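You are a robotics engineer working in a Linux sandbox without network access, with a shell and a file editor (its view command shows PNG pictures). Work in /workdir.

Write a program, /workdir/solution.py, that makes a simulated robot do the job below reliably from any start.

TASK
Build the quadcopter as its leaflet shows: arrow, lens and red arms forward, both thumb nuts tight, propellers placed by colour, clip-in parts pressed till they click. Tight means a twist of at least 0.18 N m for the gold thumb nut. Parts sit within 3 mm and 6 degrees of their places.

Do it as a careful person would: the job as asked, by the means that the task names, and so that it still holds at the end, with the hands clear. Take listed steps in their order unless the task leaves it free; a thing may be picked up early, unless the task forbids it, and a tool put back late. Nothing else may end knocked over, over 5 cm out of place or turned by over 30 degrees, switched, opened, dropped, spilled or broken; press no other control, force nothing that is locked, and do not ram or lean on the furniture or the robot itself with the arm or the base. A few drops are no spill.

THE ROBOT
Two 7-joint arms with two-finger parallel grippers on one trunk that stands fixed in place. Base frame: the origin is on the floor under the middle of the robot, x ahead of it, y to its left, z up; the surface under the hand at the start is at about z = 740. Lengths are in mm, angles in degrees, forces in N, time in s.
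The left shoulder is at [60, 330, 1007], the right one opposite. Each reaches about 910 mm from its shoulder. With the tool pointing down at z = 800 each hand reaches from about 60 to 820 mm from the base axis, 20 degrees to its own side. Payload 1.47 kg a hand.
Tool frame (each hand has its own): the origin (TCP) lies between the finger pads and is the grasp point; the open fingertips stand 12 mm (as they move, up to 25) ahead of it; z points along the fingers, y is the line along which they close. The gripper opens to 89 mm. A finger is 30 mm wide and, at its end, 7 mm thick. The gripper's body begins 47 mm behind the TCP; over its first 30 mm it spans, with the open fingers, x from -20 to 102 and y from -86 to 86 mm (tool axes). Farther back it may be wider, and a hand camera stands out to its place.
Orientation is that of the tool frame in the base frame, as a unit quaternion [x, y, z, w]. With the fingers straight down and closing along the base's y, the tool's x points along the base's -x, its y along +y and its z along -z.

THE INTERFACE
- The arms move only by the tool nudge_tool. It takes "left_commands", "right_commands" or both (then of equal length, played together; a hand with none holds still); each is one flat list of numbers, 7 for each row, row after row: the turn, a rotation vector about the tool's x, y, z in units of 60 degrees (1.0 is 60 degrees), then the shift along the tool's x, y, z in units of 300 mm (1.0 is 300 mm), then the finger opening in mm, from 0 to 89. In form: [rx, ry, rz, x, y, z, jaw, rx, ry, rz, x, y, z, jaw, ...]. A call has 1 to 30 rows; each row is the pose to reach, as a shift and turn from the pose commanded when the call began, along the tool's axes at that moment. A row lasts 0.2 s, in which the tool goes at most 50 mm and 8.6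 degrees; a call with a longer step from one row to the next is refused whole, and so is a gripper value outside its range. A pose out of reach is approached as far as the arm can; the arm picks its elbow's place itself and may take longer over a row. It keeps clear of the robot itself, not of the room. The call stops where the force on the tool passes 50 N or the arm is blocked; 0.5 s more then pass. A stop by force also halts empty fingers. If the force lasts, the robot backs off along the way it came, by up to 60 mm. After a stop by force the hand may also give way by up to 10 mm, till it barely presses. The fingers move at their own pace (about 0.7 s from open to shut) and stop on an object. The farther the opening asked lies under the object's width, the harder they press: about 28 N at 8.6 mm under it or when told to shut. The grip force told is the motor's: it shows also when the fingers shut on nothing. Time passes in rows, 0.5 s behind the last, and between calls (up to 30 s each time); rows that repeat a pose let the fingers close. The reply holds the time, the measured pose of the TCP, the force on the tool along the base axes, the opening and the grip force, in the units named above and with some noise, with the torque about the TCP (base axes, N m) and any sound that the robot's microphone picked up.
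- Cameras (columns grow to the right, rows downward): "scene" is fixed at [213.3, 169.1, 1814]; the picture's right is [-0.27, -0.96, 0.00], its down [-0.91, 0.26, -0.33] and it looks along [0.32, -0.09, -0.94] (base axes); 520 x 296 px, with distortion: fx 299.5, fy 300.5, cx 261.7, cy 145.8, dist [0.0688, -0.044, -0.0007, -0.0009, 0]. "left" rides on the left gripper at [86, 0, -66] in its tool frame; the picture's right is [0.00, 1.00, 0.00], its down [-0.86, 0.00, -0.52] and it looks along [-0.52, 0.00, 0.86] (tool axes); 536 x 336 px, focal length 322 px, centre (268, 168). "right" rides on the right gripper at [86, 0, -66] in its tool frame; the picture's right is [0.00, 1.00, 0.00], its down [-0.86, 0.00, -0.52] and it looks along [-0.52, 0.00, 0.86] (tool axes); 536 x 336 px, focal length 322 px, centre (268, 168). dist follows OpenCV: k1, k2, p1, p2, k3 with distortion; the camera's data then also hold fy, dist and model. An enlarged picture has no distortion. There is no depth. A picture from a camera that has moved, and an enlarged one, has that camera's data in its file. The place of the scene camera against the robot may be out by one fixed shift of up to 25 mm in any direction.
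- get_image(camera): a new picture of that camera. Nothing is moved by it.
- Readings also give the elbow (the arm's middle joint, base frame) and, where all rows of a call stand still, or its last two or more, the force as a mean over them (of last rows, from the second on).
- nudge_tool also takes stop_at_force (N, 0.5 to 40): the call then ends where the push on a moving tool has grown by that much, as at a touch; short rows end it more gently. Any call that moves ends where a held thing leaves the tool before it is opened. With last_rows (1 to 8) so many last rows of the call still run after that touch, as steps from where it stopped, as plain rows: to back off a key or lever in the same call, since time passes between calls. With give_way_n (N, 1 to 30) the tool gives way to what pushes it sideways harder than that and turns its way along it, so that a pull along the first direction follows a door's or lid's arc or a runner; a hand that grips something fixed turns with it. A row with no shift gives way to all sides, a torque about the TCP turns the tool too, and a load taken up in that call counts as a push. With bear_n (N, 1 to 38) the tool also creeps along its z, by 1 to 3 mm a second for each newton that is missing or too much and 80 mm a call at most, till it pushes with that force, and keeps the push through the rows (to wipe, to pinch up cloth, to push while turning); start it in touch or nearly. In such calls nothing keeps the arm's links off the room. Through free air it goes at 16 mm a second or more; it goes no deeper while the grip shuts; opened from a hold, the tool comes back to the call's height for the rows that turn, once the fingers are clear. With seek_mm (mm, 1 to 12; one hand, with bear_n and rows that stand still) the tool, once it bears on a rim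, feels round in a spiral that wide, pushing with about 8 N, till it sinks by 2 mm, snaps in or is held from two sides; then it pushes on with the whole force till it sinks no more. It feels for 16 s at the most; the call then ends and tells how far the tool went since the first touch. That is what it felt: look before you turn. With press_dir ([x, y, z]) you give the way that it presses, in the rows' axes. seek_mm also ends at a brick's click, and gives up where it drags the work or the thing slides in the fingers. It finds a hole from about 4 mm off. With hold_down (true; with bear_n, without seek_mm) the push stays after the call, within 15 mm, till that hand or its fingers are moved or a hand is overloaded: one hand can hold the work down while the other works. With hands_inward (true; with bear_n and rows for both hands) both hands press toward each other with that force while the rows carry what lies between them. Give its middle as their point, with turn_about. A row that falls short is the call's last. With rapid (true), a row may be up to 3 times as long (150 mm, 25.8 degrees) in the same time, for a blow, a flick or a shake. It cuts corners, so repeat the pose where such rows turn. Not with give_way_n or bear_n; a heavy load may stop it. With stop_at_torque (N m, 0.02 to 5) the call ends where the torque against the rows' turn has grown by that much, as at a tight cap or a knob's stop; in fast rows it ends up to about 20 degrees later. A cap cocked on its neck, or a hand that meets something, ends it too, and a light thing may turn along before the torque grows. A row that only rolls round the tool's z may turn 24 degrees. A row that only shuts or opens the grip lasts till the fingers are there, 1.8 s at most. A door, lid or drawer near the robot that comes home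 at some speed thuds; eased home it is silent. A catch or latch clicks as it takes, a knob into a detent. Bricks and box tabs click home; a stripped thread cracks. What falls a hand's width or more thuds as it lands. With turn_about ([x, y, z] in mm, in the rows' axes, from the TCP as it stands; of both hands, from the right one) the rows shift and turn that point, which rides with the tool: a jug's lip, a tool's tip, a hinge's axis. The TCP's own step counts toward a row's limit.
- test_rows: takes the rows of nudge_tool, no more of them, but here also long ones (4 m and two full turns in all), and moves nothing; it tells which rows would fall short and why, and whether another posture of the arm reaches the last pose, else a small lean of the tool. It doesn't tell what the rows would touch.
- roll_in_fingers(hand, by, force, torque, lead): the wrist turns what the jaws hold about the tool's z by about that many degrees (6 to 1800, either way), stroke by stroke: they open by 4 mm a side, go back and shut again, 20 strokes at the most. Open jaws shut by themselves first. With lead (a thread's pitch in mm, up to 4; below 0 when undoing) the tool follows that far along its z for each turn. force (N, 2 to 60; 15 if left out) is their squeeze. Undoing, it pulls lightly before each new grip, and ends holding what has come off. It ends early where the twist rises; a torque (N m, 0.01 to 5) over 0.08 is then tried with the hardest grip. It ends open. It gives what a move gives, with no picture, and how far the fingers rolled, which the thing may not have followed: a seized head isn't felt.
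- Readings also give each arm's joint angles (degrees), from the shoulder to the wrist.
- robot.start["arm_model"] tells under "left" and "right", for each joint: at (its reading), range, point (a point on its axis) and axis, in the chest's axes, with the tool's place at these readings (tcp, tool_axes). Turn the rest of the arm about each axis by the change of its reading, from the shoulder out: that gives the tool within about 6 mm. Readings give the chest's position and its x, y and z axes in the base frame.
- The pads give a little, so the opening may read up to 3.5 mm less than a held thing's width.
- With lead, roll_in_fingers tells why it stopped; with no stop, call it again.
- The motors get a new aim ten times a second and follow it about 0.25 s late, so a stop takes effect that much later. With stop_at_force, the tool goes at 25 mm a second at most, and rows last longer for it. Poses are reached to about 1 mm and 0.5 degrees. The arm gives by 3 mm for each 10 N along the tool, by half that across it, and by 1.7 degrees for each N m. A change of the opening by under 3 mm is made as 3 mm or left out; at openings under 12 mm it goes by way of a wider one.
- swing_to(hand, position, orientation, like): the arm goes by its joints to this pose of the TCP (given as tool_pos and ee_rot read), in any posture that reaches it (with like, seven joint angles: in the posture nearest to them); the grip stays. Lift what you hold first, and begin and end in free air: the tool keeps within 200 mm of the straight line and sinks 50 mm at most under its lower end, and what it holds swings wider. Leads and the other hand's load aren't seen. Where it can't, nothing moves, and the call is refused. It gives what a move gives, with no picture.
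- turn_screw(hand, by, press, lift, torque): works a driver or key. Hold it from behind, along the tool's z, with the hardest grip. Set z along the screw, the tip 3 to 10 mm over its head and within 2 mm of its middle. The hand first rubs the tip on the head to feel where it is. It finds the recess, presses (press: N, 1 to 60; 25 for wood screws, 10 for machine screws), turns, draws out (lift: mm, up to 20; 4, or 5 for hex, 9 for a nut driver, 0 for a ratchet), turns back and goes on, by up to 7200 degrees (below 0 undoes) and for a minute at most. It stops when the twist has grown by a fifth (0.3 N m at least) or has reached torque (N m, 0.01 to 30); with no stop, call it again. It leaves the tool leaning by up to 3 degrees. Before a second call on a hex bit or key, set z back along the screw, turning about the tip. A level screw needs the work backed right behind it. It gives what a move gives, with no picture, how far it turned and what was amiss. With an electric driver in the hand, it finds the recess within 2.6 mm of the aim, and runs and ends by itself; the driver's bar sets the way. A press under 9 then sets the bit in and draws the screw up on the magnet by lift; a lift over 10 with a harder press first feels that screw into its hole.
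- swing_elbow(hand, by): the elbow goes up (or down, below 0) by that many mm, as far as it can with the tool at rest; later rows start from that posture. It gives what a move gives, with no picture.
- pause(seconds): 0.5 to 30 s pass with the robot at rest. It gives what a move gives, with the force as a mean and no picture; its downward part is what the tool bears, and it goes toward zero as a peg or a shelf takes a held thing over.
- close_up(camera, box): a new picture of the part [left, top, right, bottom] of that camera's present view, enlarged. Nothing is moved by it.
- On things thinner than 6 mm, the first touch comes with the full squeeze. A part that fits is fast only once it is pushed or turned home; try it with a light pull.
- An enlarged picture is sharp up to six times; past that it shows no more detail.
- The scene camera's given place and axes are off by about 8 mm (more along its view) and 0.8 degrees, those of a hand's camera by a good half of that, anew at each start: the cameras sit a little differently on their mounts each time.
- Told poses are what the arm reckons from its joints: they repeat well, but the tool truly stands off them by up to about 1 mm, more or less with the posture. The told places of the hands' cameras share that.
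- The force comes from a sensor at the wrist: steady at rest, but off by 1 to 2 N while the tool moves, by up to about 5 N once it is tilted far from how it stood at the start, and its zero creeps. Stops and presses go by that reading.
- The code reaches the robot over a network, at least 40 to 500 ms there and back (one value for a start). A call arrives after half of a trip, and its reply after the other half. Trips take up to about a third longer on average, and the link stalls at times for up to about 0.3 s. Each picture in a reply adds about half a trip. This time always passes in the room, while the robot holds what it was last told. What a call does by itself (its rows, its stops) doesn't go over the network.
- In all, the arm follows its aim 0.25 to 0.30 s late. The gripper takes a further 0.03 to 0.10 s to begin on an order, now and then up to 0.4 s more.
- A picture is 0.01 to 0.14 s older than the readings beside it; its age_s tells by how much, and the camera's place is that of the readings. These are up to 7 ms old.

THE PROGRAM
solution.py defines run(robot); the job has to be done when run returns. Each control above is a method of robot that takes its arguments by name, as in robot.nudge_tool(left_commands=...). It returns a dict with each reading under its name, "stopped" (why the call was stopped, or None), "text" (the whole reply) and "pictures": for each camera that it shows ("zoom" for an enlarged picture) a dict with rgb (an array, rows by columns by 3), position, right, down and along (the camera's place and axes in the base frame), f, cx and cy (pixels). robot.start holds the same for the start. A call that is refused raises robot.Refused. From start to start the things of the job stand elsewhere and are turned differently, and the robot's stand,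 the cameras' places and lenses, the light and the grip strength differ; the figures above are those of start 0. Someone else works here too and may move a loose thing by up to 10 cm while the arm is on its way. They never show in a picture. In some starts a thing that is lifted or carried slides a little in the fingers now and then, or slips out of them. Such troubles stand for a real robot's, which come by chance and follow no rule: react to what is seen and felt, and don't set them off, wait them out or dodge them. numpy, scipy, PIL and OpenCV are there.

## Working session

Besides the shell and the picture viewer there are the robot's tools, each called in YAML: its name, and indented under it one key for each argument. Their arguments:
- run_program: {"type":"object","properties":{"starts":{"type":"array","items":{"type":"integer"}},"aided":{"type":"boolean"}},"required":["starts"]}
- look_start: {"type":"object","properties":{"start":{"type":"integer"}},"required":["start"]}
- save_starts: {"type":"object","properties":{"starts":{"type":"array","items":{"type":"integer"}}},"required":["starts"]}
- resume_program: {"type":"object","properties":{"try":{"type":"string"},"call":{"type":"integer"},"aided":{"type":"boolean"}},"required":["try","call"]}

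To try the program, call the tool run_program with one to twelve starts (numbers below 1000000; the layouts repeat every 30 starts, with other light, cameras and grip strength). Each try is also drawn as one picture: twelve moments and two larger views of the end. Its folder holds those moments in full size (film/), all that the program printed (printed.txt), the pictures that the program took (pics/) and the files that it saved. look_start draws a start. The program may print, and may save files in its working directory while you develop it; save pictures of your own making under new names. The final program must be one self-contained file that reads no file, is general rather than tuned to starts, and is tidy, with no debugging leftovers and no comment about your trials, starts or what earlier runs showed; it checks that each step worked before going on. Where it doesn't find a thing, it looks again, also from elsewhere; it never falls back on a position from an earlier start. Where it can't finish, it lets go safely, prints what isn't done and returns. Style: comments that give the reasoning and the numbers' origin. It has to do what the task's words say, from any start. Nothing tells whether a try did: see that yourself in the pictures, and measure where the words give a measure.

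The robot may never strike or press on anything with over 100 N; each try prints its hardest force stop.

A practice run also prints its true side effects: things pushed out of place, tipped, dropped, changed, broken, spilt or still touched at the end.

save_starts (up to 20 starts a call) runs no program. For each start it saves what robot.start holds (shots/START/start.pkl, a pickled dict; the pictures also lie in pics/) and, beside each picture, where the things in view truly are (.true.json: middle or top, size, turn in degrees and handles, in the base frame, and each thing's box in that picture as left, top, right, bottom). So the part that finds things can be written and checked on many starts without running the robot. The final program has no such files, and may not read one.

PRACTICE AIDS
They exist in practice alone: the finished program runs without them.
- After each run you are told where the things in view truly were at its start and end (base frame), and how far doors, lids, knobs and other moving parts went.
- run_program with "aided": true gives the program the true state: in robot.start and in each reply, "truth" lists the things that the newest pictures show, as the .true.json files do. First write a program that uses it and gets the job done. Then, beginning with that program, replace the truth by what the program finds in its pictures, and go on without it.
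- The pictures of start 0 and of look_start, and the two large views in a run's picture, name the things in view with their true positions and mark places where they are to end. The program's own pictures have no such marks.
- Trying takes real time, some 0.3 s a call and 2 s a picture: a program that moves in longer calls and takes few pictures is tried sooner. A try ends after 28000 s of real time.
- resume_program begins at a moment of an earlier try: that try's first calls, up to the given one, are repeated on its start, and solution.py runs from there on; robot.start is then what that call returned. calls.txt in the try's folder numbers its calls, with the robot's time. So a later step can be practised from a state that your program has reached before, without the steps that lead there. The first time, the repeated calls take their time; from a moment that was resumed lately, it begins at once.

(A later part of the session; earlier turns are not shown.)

```bash
cd /workdir && cat src/f_plans.py
```

```text
# ---------------------------------------------------------------------------
# Choosing grasps and places
# ---------------------------------------------------------------------------
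CLEAR = 115.0  # nothing on the bench stands higher than this, the built mast (97 mm) included
# Height of the TCP over a nut's underside while it is turned: the fingertips then pass 2.5 mm
# over the battery's frame, which stands 11 mm high.
NUT_GRIP = 13.5 + tip_reach(26)
SWEPT = Shape([("body", prism(circle(100), -46, 25)), ("body", prism(circle(216), -300, -46))])  # by a rolling hand
# The middle lines of the finished quadcopter, in the hub's frame.
SPINE = np.array([carry(turn(Z, a), (r, 0, 0)) for a in range(45, 360, 90) for r in range(0, 151, 15)]
                 + [(0, y, 0) for y in range(-105, 106, 15)])
# The height at which a fingertip presses, if not the top: on an arm's root, and inside the plate's frame.
PRESS_LEVEL = {RED_ARM: 34, WHITE_ARM: 34, PLATE: 3}
MEETING_SPOTS = np.array([(540, 0), (470, 0), (600, 0), (540, 140), (540, -140), (450, 220), (450, -220)])
APPROACH = 55.0  # length of the straight, slow way in to a grasp


class Grasp:
    """A pose of the tool in a part's frame, on one of its pinches."""

    def __init__(self, kind, pinch, T, cost):
        self.kind, self.pinch, self.T, self.cost = kind, pinch, T, cost
        self.shut = whole_hand(round(pinch.width))

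    def opening(self, spare):
        return min(89, round(self.pinch.width) + 2 * spare)

    def fits(self):
        """Whether nothing but the pads would touch the part."""
        return all(room(whole_hand(self.opening(spare)), self.T, [(self.kind.shape, np.eye(4))], 1) > 0.4 for spare in (1, 5))


@functools.lru_cache(maxsize=None)
def grasps_of(kind, aside=0):
    """All ways to take a kind: each pinch, from all round it, at several depths, either way round.

    The pinch lies aside mm from the pads' middle line.
    """
    grasps = []
    for pinch in kind.pinches:
        first = -Z if abs(pinch.across[2]) < 0.5 else X
        for angle in np.arange(0, 360, 7.5):
            along = carry(turn(pinch.across, angle), first)
            half = np.abs(along) @ pinch.half
            for overlap, y, x in itertools.product((15, 11.5, 8.7, 6.5, 5), (pinch.across, -pinch.across), {aside, -aside}):
                if overlap < 2 * half + 7:
                    T = pose(pinch.middle, np.c_[np.cross(y, along), y, along]) @ shift(x, 0, overlap - half - tip_reach(pinch.width))
                    grasps.append(Grasp(kind, pinch, T, pinch.cost + 0.05 * max(0, 12 - overlap) ** 2 + aside / 5))
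    return grasps, np.array([grasp.T for grasp in grasps]), np.array([grasp.cost for grasp in grasps])


def lean_of(T):
    """Degrees by which the fingers of one or many tool poses point away from straight down."""
    return np.degrees(np.arccos(np.clip(-T[..., 2, 2], -1, 1)))


def lowest_tip(grasps, tools):
    """The height of the fingertips' lowest corner for each grasp, from its tool pose."""
    tips = np.array([tip_reach(grasp.pinch.width) for grasp in grasps])
    return tools[:, 2, 3] + tips * tools[:, 2, 2] - 15 * np.abs(tools[:, 2, 0])


def levelled(kind, T):
    """A round part's pose with its y level, so that one of its pinches closes level."""
    if kind.folds or abs(T[2, 2]) > 0.999:
        return T
    return T @ turn(Z, heading(T[2, :3]))


class Pick:
    """A grasp that a hand can make on a thing where it lies.

    spare is the gap to each open finger. T is the tool's pose in the thing's frame; it differs
    from the grasp's where the fingers come askew and turn the thing square as they shut.
    """

    def __init__(self, hand, thing, grasp, T, spare, cost):
        self.hand, self.thing, self.grasp, self.T, self.spare, self.cost = hand, thing, grasp, T, spare, cost


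class Planner:
    def __init__(self, rig, bench):
        self.rig, self.bench = rig, bench
        self.failed = []  # tool poses at which a grasp has gone wrong

    def above(self, hand, T, bodies):
        """The pose in free air over T, and its posture; bodies are what the tool carries, itself included."""
        rise = max(0, self.bench.level + CLEAR - min(lowest(shape, T @ local) for shape, local in bodies))
        inward = unit((hand.shoulder - T[:3, 3]) * (1, 1, 0))
        for slant in (0, 0.5, 1, -0.5) if rise else (0,):
            high = pose(rise * (Z + slant * inward)) @ T
            joints = hand.arm.posture(high)
            if joints is not None and all(room(shape, high @ local, self.bench.leaflets) > 5 for shape, local in bodies):
                return high, joints
        return None

    def reaches(self, hand, T, shape):
        """Whether the hand can go to T, back from it along its fingers, and up from either."""
        back = T @ shift(z=-APPROACH)
        # On its way up the wrist passes the shoulder's height, and the elbow folds no closer than that.
        return all(hand.arm.span(P) > 255 and hand.arm.posture(P) is not None and self.above(hand, P, [(shape, np.eye(4))])
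                   for P in (T, back))

    def picks(self, thing, hands, extra=0.0, skew=0, aside=0, budget=600):
        """The grasps that can be made on a thing, cheapest first. extra is a further cost for each grasp."""
        thing.T = levelled(thing.kind, thing.T)
        grasps, local, cost = grasps_of(thing.kind, aside)
        squared = turned_about(thing.T, thing.middle, turn(Z, skew))
        tools, lean = squared @ local, lean_of(squared @ local)
        corner = lowest_tip(grasps, tools)
        cost = np.where((lean < 80) & (corner > self.bench.floor(thing.middle) - 7), cost + extra + 0.02 * lean + abs(skew) / 8, np.inf)
        cost[corner < self.bench.level + 1.5] = np.inf
        for old in self.failed:
            cost += 2.5 * (np.abs(tools - old)[:, :3] @ (1, 1, 1, 0.1) < 0.6).all(1)
        wrists = tools[:, :3, 3] - 250 * tools[:, :3, 2]
        queue = []
        for hand in hands:
            stretch = norm(wrists - hand.shoulder)
            total = np.where(stretch < 722, cost + stretch / 1000, np.inf)
            queue += [(total[i], len(queue) + i, hand, i) for i in np.flatnonzero(np.isfinite(total))]
        queue = [(total, n, hand, grasps[i]) for n, (total, _, hand, i) in enumerate(queue)]
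        heapq.heapify(queue)
        while queue and budget:
            total, n, hand, entry = heapq.heappop(queue)
            if isinstance(entry, Pick):
                yield entry
                continue
            T = squared @ entry.T
            if not entry.fits or hand.arm.posture(T) is None:
                continue
            budget -= 1
            least = self.bench.room(entry.shut, T, thing, enough=5)
            for spare in (8, 5, 3) if least > 1.2 else ():
                opened = whole_hand(entry.opening(spare))
                gaps = [self.bench.room(opened, T @ shift(z=-back), thing, enough=5) for back in (0, APPROACH / 2)]
                if min(gaps) > 1.2 and (not skew or room(opened, T, [thing.body]) > 1.5):
                    if self.reaches(hand, T, opened):
                        # Tight places and a wrist near its end stop cost more; it waits for its turn again.
                        total += 0.25 * (5 - min(gaps + [least])) + 0.15 * (8 - spare) + abs(hand.roll(T)) / 300
                        heapq.heappush(queue, (total, n, hand, Pick(hand, thing, entry, inv(thing.T) @ T, spare, total)))
                    break

    def can_set(self, hand, T, width, *but, spare=0.8):
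        """Whether the hand can let go of something that wide at T."""
        shapes = [whole_hand(min(89, round(width) + wider)) for wider in (0, 8)]
        return (hand.arm.posture(T) is not None and all(self.bench.room(shape, T, *but, enough=2) > spare for shape in shapes)
                and self.reaches(hand, T, shapes[1]))

    def seat_for(self, hand, tool, width, seats, *but, spare=0.8):
        """Of seats that are all right for a part, the one that suits the hand best; tool is in the part's frame."""
        for seat in sorted(seats, key=lambda seat: abs(hand.roll(self.bench.hub.T @ seat @ tool))):
            if self.can_set(hand, self.bench.hub.T @ seat @ tool, width, *but, spare=spare):
                return seat
        return None

    def mounting_cost(self, step):
        """What each grasp costs when the part is pressed home with it."""
        grasps, local, _ = grasps_of(step.kind)
        lean = lean_of(local)
        firm = np.array([grasp.pinch.firm for grasp in grasps])
        cost = np.where(firm & (lean < step.lean + 1), 0.04 * lean, np.inf)
        if step.kind is MAST:
            # Only a camera on the side of the rod sees the rod's end, and only one that looks down sees the socket too.
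            cost += 3 * ramp(lean, 45, 68)
            cost[local[:, 2, 0] > -0.3] = np.inf
        if step.kind is CAMERA:
            # From behind, the thumb nut hides its frame.
            cost[local[:, 1, 0] < -0.5] = np.inf
        return cost

    def direct(self, thing, step, hands):
        """A pick after which the part can go straight to its seat."""
        for pick in itertools.islice(self.picks(thing, hands, self.mounting_cost(step)), 60):
            if self.seat_for(pick.hand, pick.grasp.T, pick.grasp.pinch.width, step.seats, thing) is not None:
                return pick
        return None

    def free_spots(self, hand, kind, *but):
        """Places on the bare bench with room for a part and the fingers round it, handiest first."""
        others = self.bench.bodies(*but) + self.bench.kept_free
        taken = cKDTree(np.vstack([carry(T, shape.probes)[:, :2] for shape, T in others] + [np.zeros((1, 2))]))
        spots = np.array([(x, hand.side * y) for x in range(250, 700, 20) for y in range(-200, 520, 20)], float)
        spare = np.minimum(taken.query(spots)[0] - 10, spots[:, 0] - BENCH_EDGE - 15) - kind.shape.radius
        cost = norm(spots - (400, hand.side * 230)) - 5 * np.minimum(spare, 45)
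        good = [spots[i] for i in np.argsort(cost) if spare[i] > 5 and self.bench.floor(spots[i]) == self.bench.level]
        chosen = []
        for spot in good:
            if len(chosen) < 4 and all(norm(spot - other) > 70 for other in chosen):
                chosen.append(spot)
        return chosen

    def rest_for(self, hand, thing, tool, width, rests, step=None):
        """Where the hand can lay a part down, if possible so that it can then go straight to its seat."""
        kind, options = thing.kind, []
        for number, up in enumerate(rests):
            if not kind.folds and abs(up[2]) < 0.99:
                # A round part lies on any side: take the one on which the fingers close level.
                side = unit(np.cross(tool[:3, 1], Z))
                sides = [s * side * np.sqrt(1 - up[2] ** 2) + up[2] * Z for s in (-1, 1)] if side.any() else []
            else:
                sides = [up]
            for up in sides:
                if lean_of(swing(up, Z) @ tool) < 80:
                    for rank, spot in enumerate(self.free_spots(hand, kind, thing)):
                        for yaw in range(0, 360, 30):
                            T = lying(kind, up, yaw, *spot, self.bench.level)
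                            options.append((10 * number + rank + abs(hand.roll(T @ tool)) / 180, len(options), T))
        feasible = (T for _, _, T in sorted(options)[:100] if self.can_set(hand, T @ tool, width, thing))
        best, least, was = None, np.inf, thing.T
        for T in itertools.islice(feasible, 14 if step else 1):
            thing.T = T
            onward = step and self.direct(thing, step, self.rig.hands)
            thing.T, cost = was, onward.cost if onward else 50
            if cost < least:
                best, least = T, cost
            if least < 4:
                break
        return best

    def relay(self, thing, rests):
        """A pick after which the part can be laid down nearby in one of these rests."""
        # In a tight place the fingers may have to come askew, or take the part with the pads' edge.
        for skew, aside in ((0, 0), (0, 5), (12, 0), (-12, 0), (0, 10), (24, 0), (-24, 0)):
            _, local, _ = grasps_of(thing.kind, aside)
            lean = np.min([lean_of(swing(up, Z) @ local) for up in rests], axis=0)
            extra = np.where(lean < 80, 0.02 * lean, np.inf) if thing.kind is not MAST else 0.0
            for pick in itertools.islice(self.picks(thing, self.rig.hands, extra, skew, aside), 25):
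                if self.rest_for(pick.hand, thing, pick.grasp.T, pick.grasp.pinch.width, rests) is not None:
                    return pick
        return None

    def meeting(self, giver, thing, tool, width, step, gap=2.5, worst=np.inf):
        """How the other hand can take a part over: cost, grasp and the part's pose in the air, or None.

        gap is what has to stay between the hands; grasps that cost more than worst aren't tried.
        """
        kind, taker = thing.kind, self.rig.other(giver)
        grasps, local, cost = grasps_of(kind)
        # Failing a grasp that mounts the part, one that lays it down the right way up will do.
        rest = lying(kind, kind.rests[0], 0, 0, 0, 0) @ local
        lays = (lean_of(rest) < 50) & (np.abs(rest[:, 2, 1]) < 0.2) & (lowest_tip(grasps, rest) > 1.5)
        cost = cost + np.minimum(self.mounting_cost(step), np.where(lays, 4, np.inf))
        cost[local[:, :3, 2] @ tool[:3, 2] > 0.2] = np.inf
        placed = 0
        for i in np.argsort(cost)[:600]:
            grasp = grasps[i]
            if cost[i] >= worst or placed > 5:
                break
            pairs = ((round(width), grasp.opening(6)), (round(width) + 10, grasp.opening(0)))
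            if all(room(whole_hand(b), grasp.T, [(whole_hand(min(89, a)), tool)], 3) > gap for a, b in pairs) and grasp.fits:
                T, placed = self.meeting_place(giver, tool, taker, grasp.T), placed + 1
                if T is not None:
                    return cost[i], grasp, T
        return None

    def meeting_place(self, giver, given, taker, taken):
        """A pose of the part before the chest at which both hands come from their own sides."""
        left, right = (given, taken) if giver.side > 0 else (taken, given)
        apart, mean = unit(right[:3, 2] - left[:3, 2]), left[:3, 2] + right[:3, 2]
        level = swing(apart, Y)
        # If the part should fall, it is better off beside the quadcopter than on it.
        for x, y in sorted(MEETING_SPOTS, key=lambda spot: -min(220, norm(spot - self.bench.hub.T[:2, 3]))):
            options = []
            for angle in range(0, 360, 20):
                T, postures = shift(x, y, self.bench.level + 260) @ turn(Y, angle) @ level, []
                for (hand, tool), back in itertools.product(((giver, given), (taker, taken)), (0, APPROACH + 60)):
                    postures.append(hand.arm.posture(T @ tool @ shift(z=-back)))
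                    if postures[-1] is None or room(whole_hand(40), T @ tool @ shift(z=-back), self.bench.leaflets) < 8:
                        break
                else:
                    ease = sum(np.abs(joints[[4, 6]]).sum() for joints in postures) / 600 + (T[:3, :3] @ mean)[2]
                    options.append((ease, len(options), T))
            if options:
                return min(options)[2]
        return None

    def handover(self, thing, step):
        """The pick after which the other hand can take the part over best."""
        tried, best, least = set(), None, np.inf
        for pick in itertools.islice(self.picks(thing, self.rig.hands), 300):
            if pick.cost > least:
                break
            grasp = pick.grasp
            alike = (grasp.pinch.width, *np.round([*grasp.pinch.middle, grasp.cost, lean_of(grasp.T) / 30], 0))
            if alike not in tried:
                tried.add(alike)
                meeting = self.meeting(pick.hand, thing, grasp.T, grasp.pinch.width, step, worst=least - pick.cost)
                if meeting:
                    best, least = pick, pick.cost + meeting[0]
        return best

    def steadying(self, thing, worker, shape, at):
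        """A pick on the hub's end that is far from a built part, clear of the hand that works there; or None."""
        holder, hub, options = self.rig.other(worker), self.bench.hub, []
        for grasp in grasps_of(HUB)[0]:
            T = hub.T @ grasp.T
            if grasp.pinch.middle[1] * thing.seat[1, 3] < 0 and lean_of(T) < 62:
                apart = norm(carry(T, (0, 0, -250)) - carry(at, (0, 0, -250)))
                options.append((grasp.cost + lean_of(T) / 30 - min(apart, 260) / 50 + abs(holder.roll(T)) / 180, len(options), grasp))
        for cost, _, grasp in sorted(options):
            T = hub.T @ grasp.T
            if (grasp.fits and room(whole_hand(grasp.opening(6)), T, [(shape, at)], 12) > 10
                    and all(self.can_set(holder, T @ shift(z=-back), grasp.opening(2), hub, spare=1.5) for back in (0, 25))):
                return Pick(holder, hub, grasp, grasp.T, 6, cost)
        return None

    def by_side(self, thing):
        """Both hands; first the one on whose side of the hub a built part is."""
        return sorted(self.rig.hands, key=lambda hand: -hand.side * (thing.middle - self.bench.hub.middle)[1])

    def on_nut(self, nut):
        """A hand, its pose over a nut, and the other hand's hold on the hub."""
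        for hand in self.by_side(nut):
            # Half-way through its range, the wrist can roll either way.
            over = tool_at(carry(nut.T, (0, 0, NUT_GRIP)), heading(nut.middle - hand.shoulder))
            hold = self.reaches(hand, over, whole_hand(40)) and self.steadying(nut, hand, SWEPT, over)
            if hold:
                return hand, over, hold
        raise Trouble("the hands have no room to turn the nut and hold the quadcopter")

    def on_beam(self, arm):
        """A pick on a mounted arm's beam and the other hand's hold on the hub; either may be None."""
        grasps, local, _ = grasps_of(arm.kind)
        beam = np.array([grasp.pinch.width == 18 for grasp in grasps]) & (lean_of(local) < 25)
        # Best is a grasp far from the root, with the camera facing the hub.
        pick = next(self.picks(arm, self.by_side(arm)[:1], np.where(beam, -local[:, 0, 3] / 20 - local[:, 0, 0], np.inf)), None)
        return pick, pick and self.steadying(arm, pick.hand, whole_hand(40), arm.T @ pick.T)

    def fingertip(self, thing):
        """A hand and its pose for pressing on the middle of a mounted part with shut fingers, or None."""
        top = carry(thing.T, thing.anchor + Z * PRESS_LEVEL.get(thing.kind, thing.kind.shape.high[2]))
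        for hand in sorted(self.rig.hands, key=lambda hand: hand.parked):
            for roll in (0, 30, -30, 60, -60, 90, -90):
                T = tool_at(top + Z * tip_reach(0), heading(top - hand.shoulder) + roll)
                if self.bench.room(whole_hand(0), T, thing, enough=2) > 1 and self.reaches(hand, T, whole_hand(0)):
                    return hand, T
        return None

    def in_the_way(self, site):
        """The loose parts that lie where the quadcopter or the fingers beside it will be."""
        spine = cKDTree(carry(site, SPINE)[:, :2])
        return [thing for kind in PARTS for thing in self.bench.loose(kind)
                if spine.query(carry(thing.T, kind.shape.probes)[:, :2])[0].min() < 38]

    def site(self):
        """Where to build: a pose of the hub at which both hands reach all four motors; None if it may stay."""
        bench, hub = self.bench, self.bench.hub
        motors = SPINE[norm(SPINE) > 149]
        trees = [(thing, cKDTree(carry(thing.T, thing.kind.shape.probes)[:, :2])) for thing in bench.things if thing is not hub]
        places = [pose((*hub.T[:2, 3], bench.level)) @ turn(Z, heading(hub.T[:3, 0]))]
        places += [shift(x, y, bench.level) @ turn(Z, yaw)
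                   for x in range(340, 561, 20) for y in range(-120, 121, 20) for yaw in (0, -15, 15)]
        points = np.array([carry(T, SPINE)[:, :2] for T in places])
        ends = np.array([carry(T, motors)[:, :2] for T in places])
        stretch = np.max([norm(ends - hand.shoulder[:2]).max(1) for hand in self.rig.hands], axis=0)
        # A part that is dropped near the bench's edge might go over it.
        margin = points[..., 0].min(1) - BENCH_EDGE
        cost = np.where((stretch < 700) & (margin > 20), stretch / 200 + ramp(stretch, 660, 700) + 0.7 * ramp(margin, 85, 35), np.inf)
        # With the studs side by side, each hand turns the nut on its side while the other holds the far end.
        cost[0] += -0.5 if abs(hub.T[1, 1]) > 0.93 else np.inf
        for thing, tree in trees:
            distance = tree.query(points)[0].min(1)
            # An arm's motor is 16 mm in radius, and the fingers beside an arm reach out 30 mm.
            cost += np.where(distance < 28, 100, 0) if thing.kind in BOARDS else 3 * (distance < 40) + ramp(distance, 70, 40)
        best = int(np.argmin(cost))
        return places[best] if best else None
```

```bash
cd /workdir && cat src/c_vision.py
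```

```text
# ---------------------------------------------------------------------------
# Vision
# ---------------------------------------------------------------------------
def ramp(value, zero, one):
    return np.clip((value - zero) / (one - zero), 0, 1)


def band(value, low, high, soft):
    return np.minimum(ramp(value, low - soft, low + soft), ramp(value, high + soft, high - soft))


# How much a pixel looks like each material, from its hue (degrees), its saturation and its
# brightness, all taken after the bench's grey has been scaled to (1, 1, 1).
LOOKS = {
    "teal": lambda h, s, v: band(h, 160, 196, 5) * ramp(s, 0.18, 0.34) * ramp(s * v, 0.05, 0.12),
    "green": lambda h, s, v: band(h, 95, 158, 5) * ramp(s, 0.14, 0.3) * ramp(v, 0.2, 0.35),
    "blue": lambda h, s, v: band(h, 203, 245, 5) * ramp(s, 0.25, 0.42) * ramp(s * v, 0.08, 0.16),
    "red": lambda h, s, v: band(wrap(h), -25, 8, 4) * ramp(s, 0.3, 0.5) * ramp(v, 0.2, 0.35),
    "orange": lambda h, s, v: band(wrap(h), 7, 26, 3) * ramp(s, 0.3, 0.5) * ramp(v, 0.5, 0.8),
    "copper": lambda h, s, v: band(h, 12, 55, 5) * ramp(s, 0.2, 0.35) * ramp(v, 0.25, 0.4),
    "gold": lambda h, s, v: band(h, 30, 62, 4) * ramp(s + np.clip(h - 34, 0, 12) / 30, 0.6, 0.72) * ramp(v, 0.25, 0.4),
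    "white": lambda h, s, v: ramp(s, 0.3, 0.18) * ramp(v, 1.1, 1.3),
    "pale": lambda h, s, v: ramp(s, 0.42, 0.3) * ramp(v, 0.3, 0.55),
    "black": lambda h, s, v: ramp(v, 0.62, 0.42) * ramp(s * v, 0.2, 0.12),
    "dark": lambda h, s, v: ramp(v, 1.15, 0.7) * ramp(s * v, 0.2, 0.12),
    "wood": lambda h, s, v: band(h, 24, 42, 3) * band(s, 0.25, 0.58, 0.04) * ramp(v, 0.3, 0.5),
    "paper": lambda h, s, v: band(h, 15, 60, 5) * band(s, 0.07, 0.26, 0.02) * ramp(v, 0.8, 1.0),
    "hole": lambda h, s, v: ramp(v, 1.2, 0.7),
    # White as it may look anywhere, also in the shadow of the hand.
    "lit": lambda h, s, v: ramp(s, 0.35, 0.2) * (0.6 * ramp(v, 0.25, 0.45) + 0.4 * ramp(v, 1.1, 1.3)),
}
# Greys: whether they are brighter or darker than what lies round them.
NEUTRAL = {"white": 1, "black": -1, "dark": -1, "hole": -1, "pale": 0}
DARK = ["black", "dark"]
# What a pixel of that colour counts when a whole part is matched; unlisted colours count 1.
TELLING = {"black": 0.6, "dark": 0.4, "pale": 0, "copper": 0, "hole": 0, "steel": 0, "foot": 0}


class Picture:
    """A picture with the pose of its camera (axes: right, down, along)."""

    def __init__(self, data, correction, grey):
        self.f, self.centre = data["f"], np.array([data["cx"], data["cy"]])
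        axes = np.array([data["right"], data["down"], data["along"]]).T
        self.told = pose(data["position"], Rotation.from_matrix(axes).as_matrix())
        self.camera, self.tool = self.told @ correction, self.told @ inv(LENS)
        self.raw, self.size = data["rgb"], np.array(data["rgb"].shape[1::-1])
        self.hands, self.blockers = [], []  # (shape, pose) of the fingers, and of all else that may hide a part
        self.balance(grey)

    def balance(self, grey):
        self.rgb = self.raw.astype(np.float32) / np.float32(grey)
        self.smooth = cv2.GaussianBlur(self.rgb, (0, 0), 0.8)
        self.hsv = cv2.split(cv2.cvtColor(self.smooth, cv2.COLOR_RGB2HSV))
        self.maps = {}

    def likeness(self, colour):
        if colour not in self.maps:
            like = LOOKS[colour](*self.hsv)
            if colour == "gold":  # a nut's flat faces can glare so that no colour is left in them
                like = np.maximum(like, ramp(self.raw[..., :2].min(2).astype(float), 240, 250))
            self.maps[colour] = like.astype(np.float32)
        return self.maps[colour]

    def project(self, points):
        """Pixels (counted so that the first pixel's middle is 0) and depths of base-frame points."""
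        local = carry(inv(self.camera), points)
        depth = np.maximum(local[..., 2], 1e-3)
        return local[..., :2] / depth[..., None] * self.f + self.centre - 0.5, depth

    def rays(self, pixels):
        flat = (np.asarray(pixels, float) + 0.5 - self.centre) / self.f
        return unit(np.concatenate([flat, np.ones_like(flat[..., :1])], -1)) @ self.camera[:3, :3].T

    def on_level(self, pixels, z):
        rays, eye = self.rays(pixels), self.camera[:3, 3]
        return eye + rays * ((z - eye[2]) / rays[..., 2:])

    def shows(self, pixels, margin=0):
        return np.all((pixels >= margin) & (pixels <= self.size - 1 - margin), axis=-1)


def sample(image, pixels):
    pixels = pixels.astype(np.float32)
    return cv2.remap(image, pixels[..., 0], pixels[..., 1], cv2.INTER_LINEAR, borderMode=cv2.BORDER_REPLICATE)


def in_line(other, shape, into, eye):
    """Whether the balls round two shapes overlap as seen from the eye; into leads to the other's frame."""
    sight, aside = shape.middle - eye, carry(inv(into), other.middle) - eye
    share = max(0, aside @ sight / (sight @ sight))
    return norm(aside - share * sight) < other.radius + share * shape.radius


def outline(shape, T, picture):
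    """The points of a shape where the picture should show a change of colour.

    These are the rims of its solids as seen from the camera. Two rays, just inside and just
    outside each, tell whether it is in view and which colours meet there. White sides lie in
    shade and look like the bench, so of white solids the rims of the lit faces are taken.
    """
    eye, colours = carry(inv(T), picture.camera[:3, 3]), np.array(shape.colours)
    edges = shape.edges
    normals = edges[:, 6:12].reshape(-1, 2, 3)
    counts = ((edges[:, None, :3] - eye) * normals).sum(2) < 0
    white = colours[edges[:, 13].astype(int)] == "white"
    counts[white] &= normals[white] @ T[2, :3] > 0.6
    rim = (counts[:, 0] != counts[:, 1]) & picture.shows(picture.project(carry(T, edges[:, :3]))[0], 3)
    edges, white, face = edges[rim], white[rim], counts[rim].argmax(1)
    near, far = (normals[rim][np.arange(len(edges)), k] for k in (face, 1 - face))
    view = edges[:, :3] - eye
    across = np.cross(unit(view), edges[:, 3:6])
    length = edges[:, 12] * norm(across)
    outward = far - near * (near * far).sum(1, keepdims=True)
    across = unit(across) * np.sign((across * outward).sum(1))[:, None]
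    rays = unit(np.vstack([view - 0.2 * across, view + 0.2 * across]))
    reach, solid = shape.cast(eye, rays)
    colour = np.where(np.isfinite(reach), colours[solid], "")
    own = colours[edges[:, 13].astype(int)]
    count, distance = len(edges), norm(view)
    drops = white & (np.abs(((eye + rays[count:] * np.minimum(reach[count:], 1e4)[:, None] - edges[:, :3]) * near).sum(1)) > 0.05)
    keep = (colour[:count] == own) & (reach[:count] > distance - 8) & ((colour[count:] != own) | drops)
    keep &= np.isin(own, list(LOOKS)) & (length > 0.1) & (reach[count:] > distance - 1.5)
    index, backdrop, faint = np.flatnonzero(keep), reach[count:].copy(), np.zeros(count, bool)
    for other, place in picture.hands + picture.blockers:
        into = inv(place) @ T
        if not len(index) or not in_line(other, shape, into, eye):
            continue
        # A wider berth here: the other thing's place is known less well than the shape itself.
        beside = unit(np.vstack([view[index] + s * 0.8 * across[index] for s in (-1, 1)]))
        depth, solid = (v.reshape(2, -1) for v in other.cast(carry(into, eye), beside @ into[:3, :3].T))
        nearer = depth[1] < backdrop[index]
        backdrop[index[nearer]] = depth[1, nearer]
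        faint[index[nearer]] = np.isin(np.array(other.colours)[solid[1, nearer]], DARK) & np.isin(own[index[nearer]], DARK)
        index = index[depth.min(0) > distance[index] - 1]
    # Black before black shows no edge, and a search for it would only find some other one.
    index = index[~faint[index]]
    return edges[index, :3], across[index], length[index], own[index], colour[count:][index]


def find_edges(shape, T, picture, reach):
    """Seeks each point of the outline within reach (mm) across its edge.

    A find is a plane through the camera in which the point has to lie. Returned are the points
    (shape's frame), the planes' normals (base frame), each point's length of edge and how
    clearly it was found (0 to 1).
    """
    points, across, length, inside, outside = outline(shape, T, picture)
    if not len(points):
        return points, across, length, length
    pixels, depth = picture.project(carry(T, points))
    normal = unit(picture.project(carry(T, points + 0.1 * across))[0] - pixels)
    tangent = normal[:, ::-1] * (1, -1)
    scale = picture.f / np.median(depth)
    half = int(np.clip(reach * scale, 3, 60))
    side = int(np.clip(0.6 * scale, 2, 4))
    steps = np.arange(-half - side, half + side + 1)
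    line = pixels[:, None] + steps[None, :, None] * normal[:, None]
    offsets = [t * tangent[:, None] * np.clip(0.4 * scale, 0.7, 2.5) for t in (-1, 0, 1)]
    # The square root evens out the contrast of dark and bright edges.
    profile = np.sqrt(sum(sample(picture.smooth, line + offset) for offset in offsets) / 3 + 0.02)
    slope = norm(profile[:, side + 1:1 - side] - profile[:, side - 1:-side - 1])
    fits = np.zeros_like(slope)
    for colour, beyond in set(zip(inside, outside)):
        rows = (inside == colour) & (outside == beyond)
        like = sample(picture.likeness("lit" if colour == "white" else colour), line[rows])
        within, without = like[:, :-2 * side], like[:, 2 * side:]
        if colour in NEUTRAL:
            # Greys can't be told from the bench by their hue; the step's sign has to serve.
            step = (profile[rows, :-2 * side] - profile[rows, 2 * side:]).mean(2) * NEUTRAL[colour]
            fits[rows] = within * (ramp(step, 0.0, 0.06) if NEUTRAL[colour] else 1)
            if colour == "white":
                fits[rows] = np.maximum(fits[rows], within * ramp(without, 0.3, 0.1))
        else:
            fits[rows] = within * (1 - 0.85 * without)
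        if beyond in LOOKS and beyond != "white":
            fits[rows] *= 0.3 + 0.7 * sample(picture.likeness(beyond), line[rows])[:, 2 * side:]
    peak = np.zeros_like(slope, bool)
    peak[:, 1:-1] = (slope[:, 1:-1] >= slope[:, :-2]) & (slope[:, 1:-1] > slope[:, 2:])
    clear = peak * fits * slope / (slope + 0.03) * ramp(slope, 0.01, 0.025) * picture.shows(line[:, side:-side], 1)
    best = np.clip((clear * (1 - 0.5 * (steps[side:-side] / half) ** 2)).argmax(1), 1, 2 * half - 1)
    rows = np.arange(len(points))
    a, b, c = (slope[rows, best + k] for k in (-1, 0, 1))
    found = pixels + normal * (best - half + np.clip(0.5 * (a - c) / np.minimum(a - 2 * b + c, -1e-6), -1, 1))[:, None]
    planes = unit(np.cross(picture.rays(found - tangent), picture.rays(found + tangent)))
    planes *= np.sign((planes * (across @ T[:3, :3].T)).sum(1))[:, None]
    return points, planes, length, clear[rows, best]


class Fit:
    """A fitted pose: T, its information matrix (shape's frame), and the length and share of
    the outline that lies on edges of the pictures."""

    def __init__(self, T, information, matched, expected):
        self.T, self.information = T, information
        self.matched, self.share = matched, matched / max(expected, 1e-6)
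        self.merit = self.share * np.sqrt(matched)


def stiffness(degrees, mm, point=(0, 0, 0), axes=np.eye(3)):
    """Information matrix of a pose whose turn, and the place of one point, are known to within these spreads.

    They are one number or three each, for the rows of axes.
    """
    a, b, c = point
    lever = np.block([[axes, np.zeros((3, 3))], [axes @ [[0, c, -b], [-c, 0, a], [b, -a, 0]], axes]])
    return lever.T @ np.diag(np.r_[np.radians(degrees) * np.ones(3), mm * np.ones(3)] ** -2.0) @ lever


def fit_pose(shape, T, pictures, prior, reaches=(4, 2, 1)):
    """Moves the shape from T until its outline lies on the pictures' edges.

    prior is the information matrix of the first T, in the shape's frame.
    """
    # Blur makes a part look a little fatter or thinner, which would pass for nearness. So how far
    # all edges lie out, counted in their spreads, is a seventh unknown.
    first, swell, known = T, 0.0, np.diag([0.0] * 6 + [0.5])
    known[:6, :6] = prior
    for reach in reaches:
        finds = [(picture, find_edges(shape, T, picture, reach)) for picture in pictures]
        points, planes, length, clear = (np.concatenate([find[k] for _, find in finds]) for k in range(4))
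        eyes = np.vstack([np.tile(picture.camera[:3, 3], (len(find[0]), 1)) for picture, find in finds])
        pixel = np.concatenate([norm(carry(T, find[0]) - picture.camera[:3, 3]) / picture.f for picture, find in finds])
        # An edge is good to a third of a pixel, and the models to about 0.15 mm; the errors
        # along 10 mm of one edge are taken to be one and the same.
        spread = np.hypot(0.15, 0.35 * pixel)
        for soften in (0.5, 0.3, 0.15, 0.08):
            miss = ((carry(T, points) - eyes) * planes).sum(1) + swell * spread
            local = planes @ T[:3, :3]
            J = np.c_[np.cross(points, local), local, spread]
            weight = clear * length / 10 / spread ** 2 / (1 + (miss / (1.5 * spread + soften * reach)) ** 2) ** 2
            information = (J.T * weight) @ J
            step = np.linalg.solve(information + known, -(J.T * weight) @ miss - known @ np.r_[twist(inv(first) @ T), swell])
            T, swell = T @ untwist(step[:6]), np.clip(swell + step[6], -1.5, 1.5)
    miss = ((carry(T, points) - eyes) * planes).sum(1) + swell * spread
    matched = (length * ramp(clear, 0.05, 0.3) * ramp(np.abs(miss), 3.5 * spread, 2 * spread)).sum()
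    information = information[:6, :6] - np.outer(information[6, :6], information[6, :6]) / (information + known)[6, 6]
    return Fit(T, information, matched, length.sum())


def paint(shape, T, picture, scale, values, canvas, origin=(0, 0)):
    """Draws a shape's solids, lowest first, each with the value of its colour."""
    eye = picture.camera[:3, 3]
    corners = [carry(T, points) for _, points in shape.solids]
    ends = np.cumsum([len(points) for points in corners])
    pixels = np.split((picture.project(np.vstack(corners))[0] + 0.5) * scale - 0.5 - origin, ends[:-1])
    toward = unit(unit(eye - T[:3, 3]) + 2 * Z)
    for i in np.argsort([points.mean(0) @ toward for points in corners]):
        if shape.colours[i] in values:
            hull = cv2.convexHull(np.clip(pixels[i] * 16, -1e6, 1e6).astype(np.int32))
            cv2.fillConvexPoly(canvas, hull, values[shape.colours[i]], shift=4)
    return canvas


def cover(picture, items, margin, colours=None):
    """Mask of the pixels that these (shape, pose) pairs, or their solids of these colours, hide; widened by margin."""
    mask = np.zeros(picture.size[::-1], np.uint8)
    for shape, T in items:
        if carry(inv(picture.camera) @ T, shape.middle)[2] > 20:
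            paint(shape, T, picture, 1.0, dict.fromkeys(colours or shape.colours, 1), mask)
    return cv2.dilate(mask, np.ones((2 * margin + 1,) * 2, np.uint8))


def lying(kind, up, yaw, x, y, floor):
    """The pose of a part that rests on the floor with its middle over (x, y)."""
    T = turn(Z, yaw) @ swing(up, Z)
    T[:3, 3] = np.array([x, y, 0]) - carry(T, kind.shape.middle)
    T[2, 3] += floor - carry(T, kind.shape.points)[:, 2].min()
    return T


def match_coarse(kind, picture, spot, radius, floor, hidden, rests):
    """Tries a kind in all its rests and headings within radius of a spot.

    Each try is drawn and slid over the picture's colours at 1.5 mm to the pixel. Returned are
    (score, pose, rest's number), best first; a score is the area in mm2 that fits less the area
    that doesn't.
    """
    centre, depth = picture.project(np.array([spot[0], spot[1], floor + 15]))
    scale = min(1.0, depth / picture.f / 1.5)
    mm = depth / picture.f / scale
    slack, half = int(radius / mm) + 1, int(kind.shape.radius * 1.2 / mm) + 4
    origin = np.round((centre + 0.5) * scale - 0.5) - half
    colours = [colour for colour in dict.fromkeys(kind.shape.colours) if TELLING.get(colour, 1)]
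    values = {colour: colours.index(colour) + 1 if colour in colours else 255 for colour in kind.shape.colours}
    window = np.float32([[scale, 0, (scale - 1) / 2 - origin[0] + slack], [0, scale, (scale - 1) / 2 - origin[1] + slack]])
    votes = []
    for colour in colours:
        vote = (2 * picture.likeness(colour) - 0.8) * (1 - hidden) * np.float32(TELLING.get(colour, 1))
        vote = cv2.blur(vote, (round(1 / scale),) * 2)
        votes.append(cv2.warpAffine(vote, window, (2 * (half + slack) + 1,) * 2))
    tries = []
    for number, up in enumerate(rests):
        upright = abs(up[2]) > 0.99
        span = 360 if not upright else 360 / kind.folds if kind.folds else 1
        for yaw in np.arange(0, span, np.clip(400 / kind.shape.radius, 5, 15)):
            T = lying(kind, up, yaw, spot[0], spot[1], floor)
            labels = paint(kind.shape, T, picture, scale, values, np.zeros((2 * half + 1,) * 2, np.uint8), origin)
            x, y, w, h = cv2.boundingRect(labels)
            if not w:
                continue
            score = sum(cv2.matchTemplate(vote[y:y + h + 2 * slack, x:x + w + 2 * slack],
                                          (labels[y:y + h, x:x + w] == i + 1).astype(np.float32), cv2.TM_CCORR)
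                        for i, vote in enumerate(votes))
            _, best, _, place = cv2.minMaxLoc(score)
            middle = carry(T, kind.shape.middle)
            moved = picture.on_level(picture.project(middle)[0] + (np.array(place) - slack) / scale, middle[2])
            tries.append((best * mm ** 2, pose(moved - middle) @ T, number))
    return sorted(tries, key=lambda entry: -entry[0])


def loose_prior(T, degrees, mm, height):
    """Information of a pose whose height is known better than its place on the bench."""
    up = T[2, :3]
    prior = stiffness(degrees, mm)
    prior[3:, 3:] += np.outer(up, up) / height ** 2
    return prior


def recognise(kind, pictures, spot, radius, floor, hidden, rests):
    """The best fit of a kind near a spot, or None. The first picture is the one searched."""
    tries = match_coarse(kind, pictures[0], spot, radius, floor, hidden, rests)
    best, taken = None, []
    for score, T, rest in tries:
        if score < 0.55 * tries[0][0] or score < 20 or len(taken) >= 7:
            break
        alike = [other for other, number in taken if number == rest]
        if len(alike) >= 2 or any(gap(T, other)[1] < 40 for other in alike):
            continue
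        taken.append((T, rest))
        fit = fit_pose(kind.shape, T, pictures[:1], loose_prior(T, 6, 8, 3), (6, 4, 2))
        if fit.share > 0.25:
            fit = fit_pose(kind.shape, fit.T, pictures, loose_prior(T, 8, 8, 6), (7, 4, 2, 1))
        # An unusual rest has to fit clearly better than the usual one.
        fit.merit *= 0.95 if rest else 1
        if best is None or fit.merit > best.merit:
            best = fit
    return best


def patches(mask):
    """The pixels of each connected patch of a mask, as rows of (column, row)."""
    count, labels, stats, _ = cv2.connectedComponentsWithStats(mask)
    return [np.argwhere(labels == i)[:, ::-1] for i in range(1, count) if stats[i, cv2.CC_STAT_AREA] > 15]


def spots_of(kind, picture, hidden, floor):
    """Places on the bench where the picture shows a patch of a kind's key colour."""
    mm = (picture.camera[2, 3] - floor) / picture.f
    mask = ((picture.likeness(kind.key) > 0.5) & (hidden == 0)).astype(np.uint8)
    spots = []
    for pixels in patches(cv2.morphologyEx(mask, cv2.MORPH_CLOSE, np.ones((int(4 / mm) + 1,) * 2, np.uint8))):
        # At least a hundredth of the square round the part, at most what three of them could cover.
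        if max(40, 0.04 * kind.shape.radius ** 2 * (kind in BOARDS)) < len(pixels) * mm ** 2 < 3 * kind.shape.radius ** 2:
            spots.append(picture.on_level(pixels.mean(0), floor + 15))
    return spots


def bench_grey(pictures):
    """The colour of the bare bench, which fills most of any picture from above."""
    rgb = np.vstack([picture.raw[::4, ::4].reshape(-1, 3) for picture in pictures]).astype(float)
    return np.median(rgb[(np.ptp(rgb, axis=1) < 0.25 * rgb.max(1)) & (rgb.max(1) > 70)], axis=0)
```

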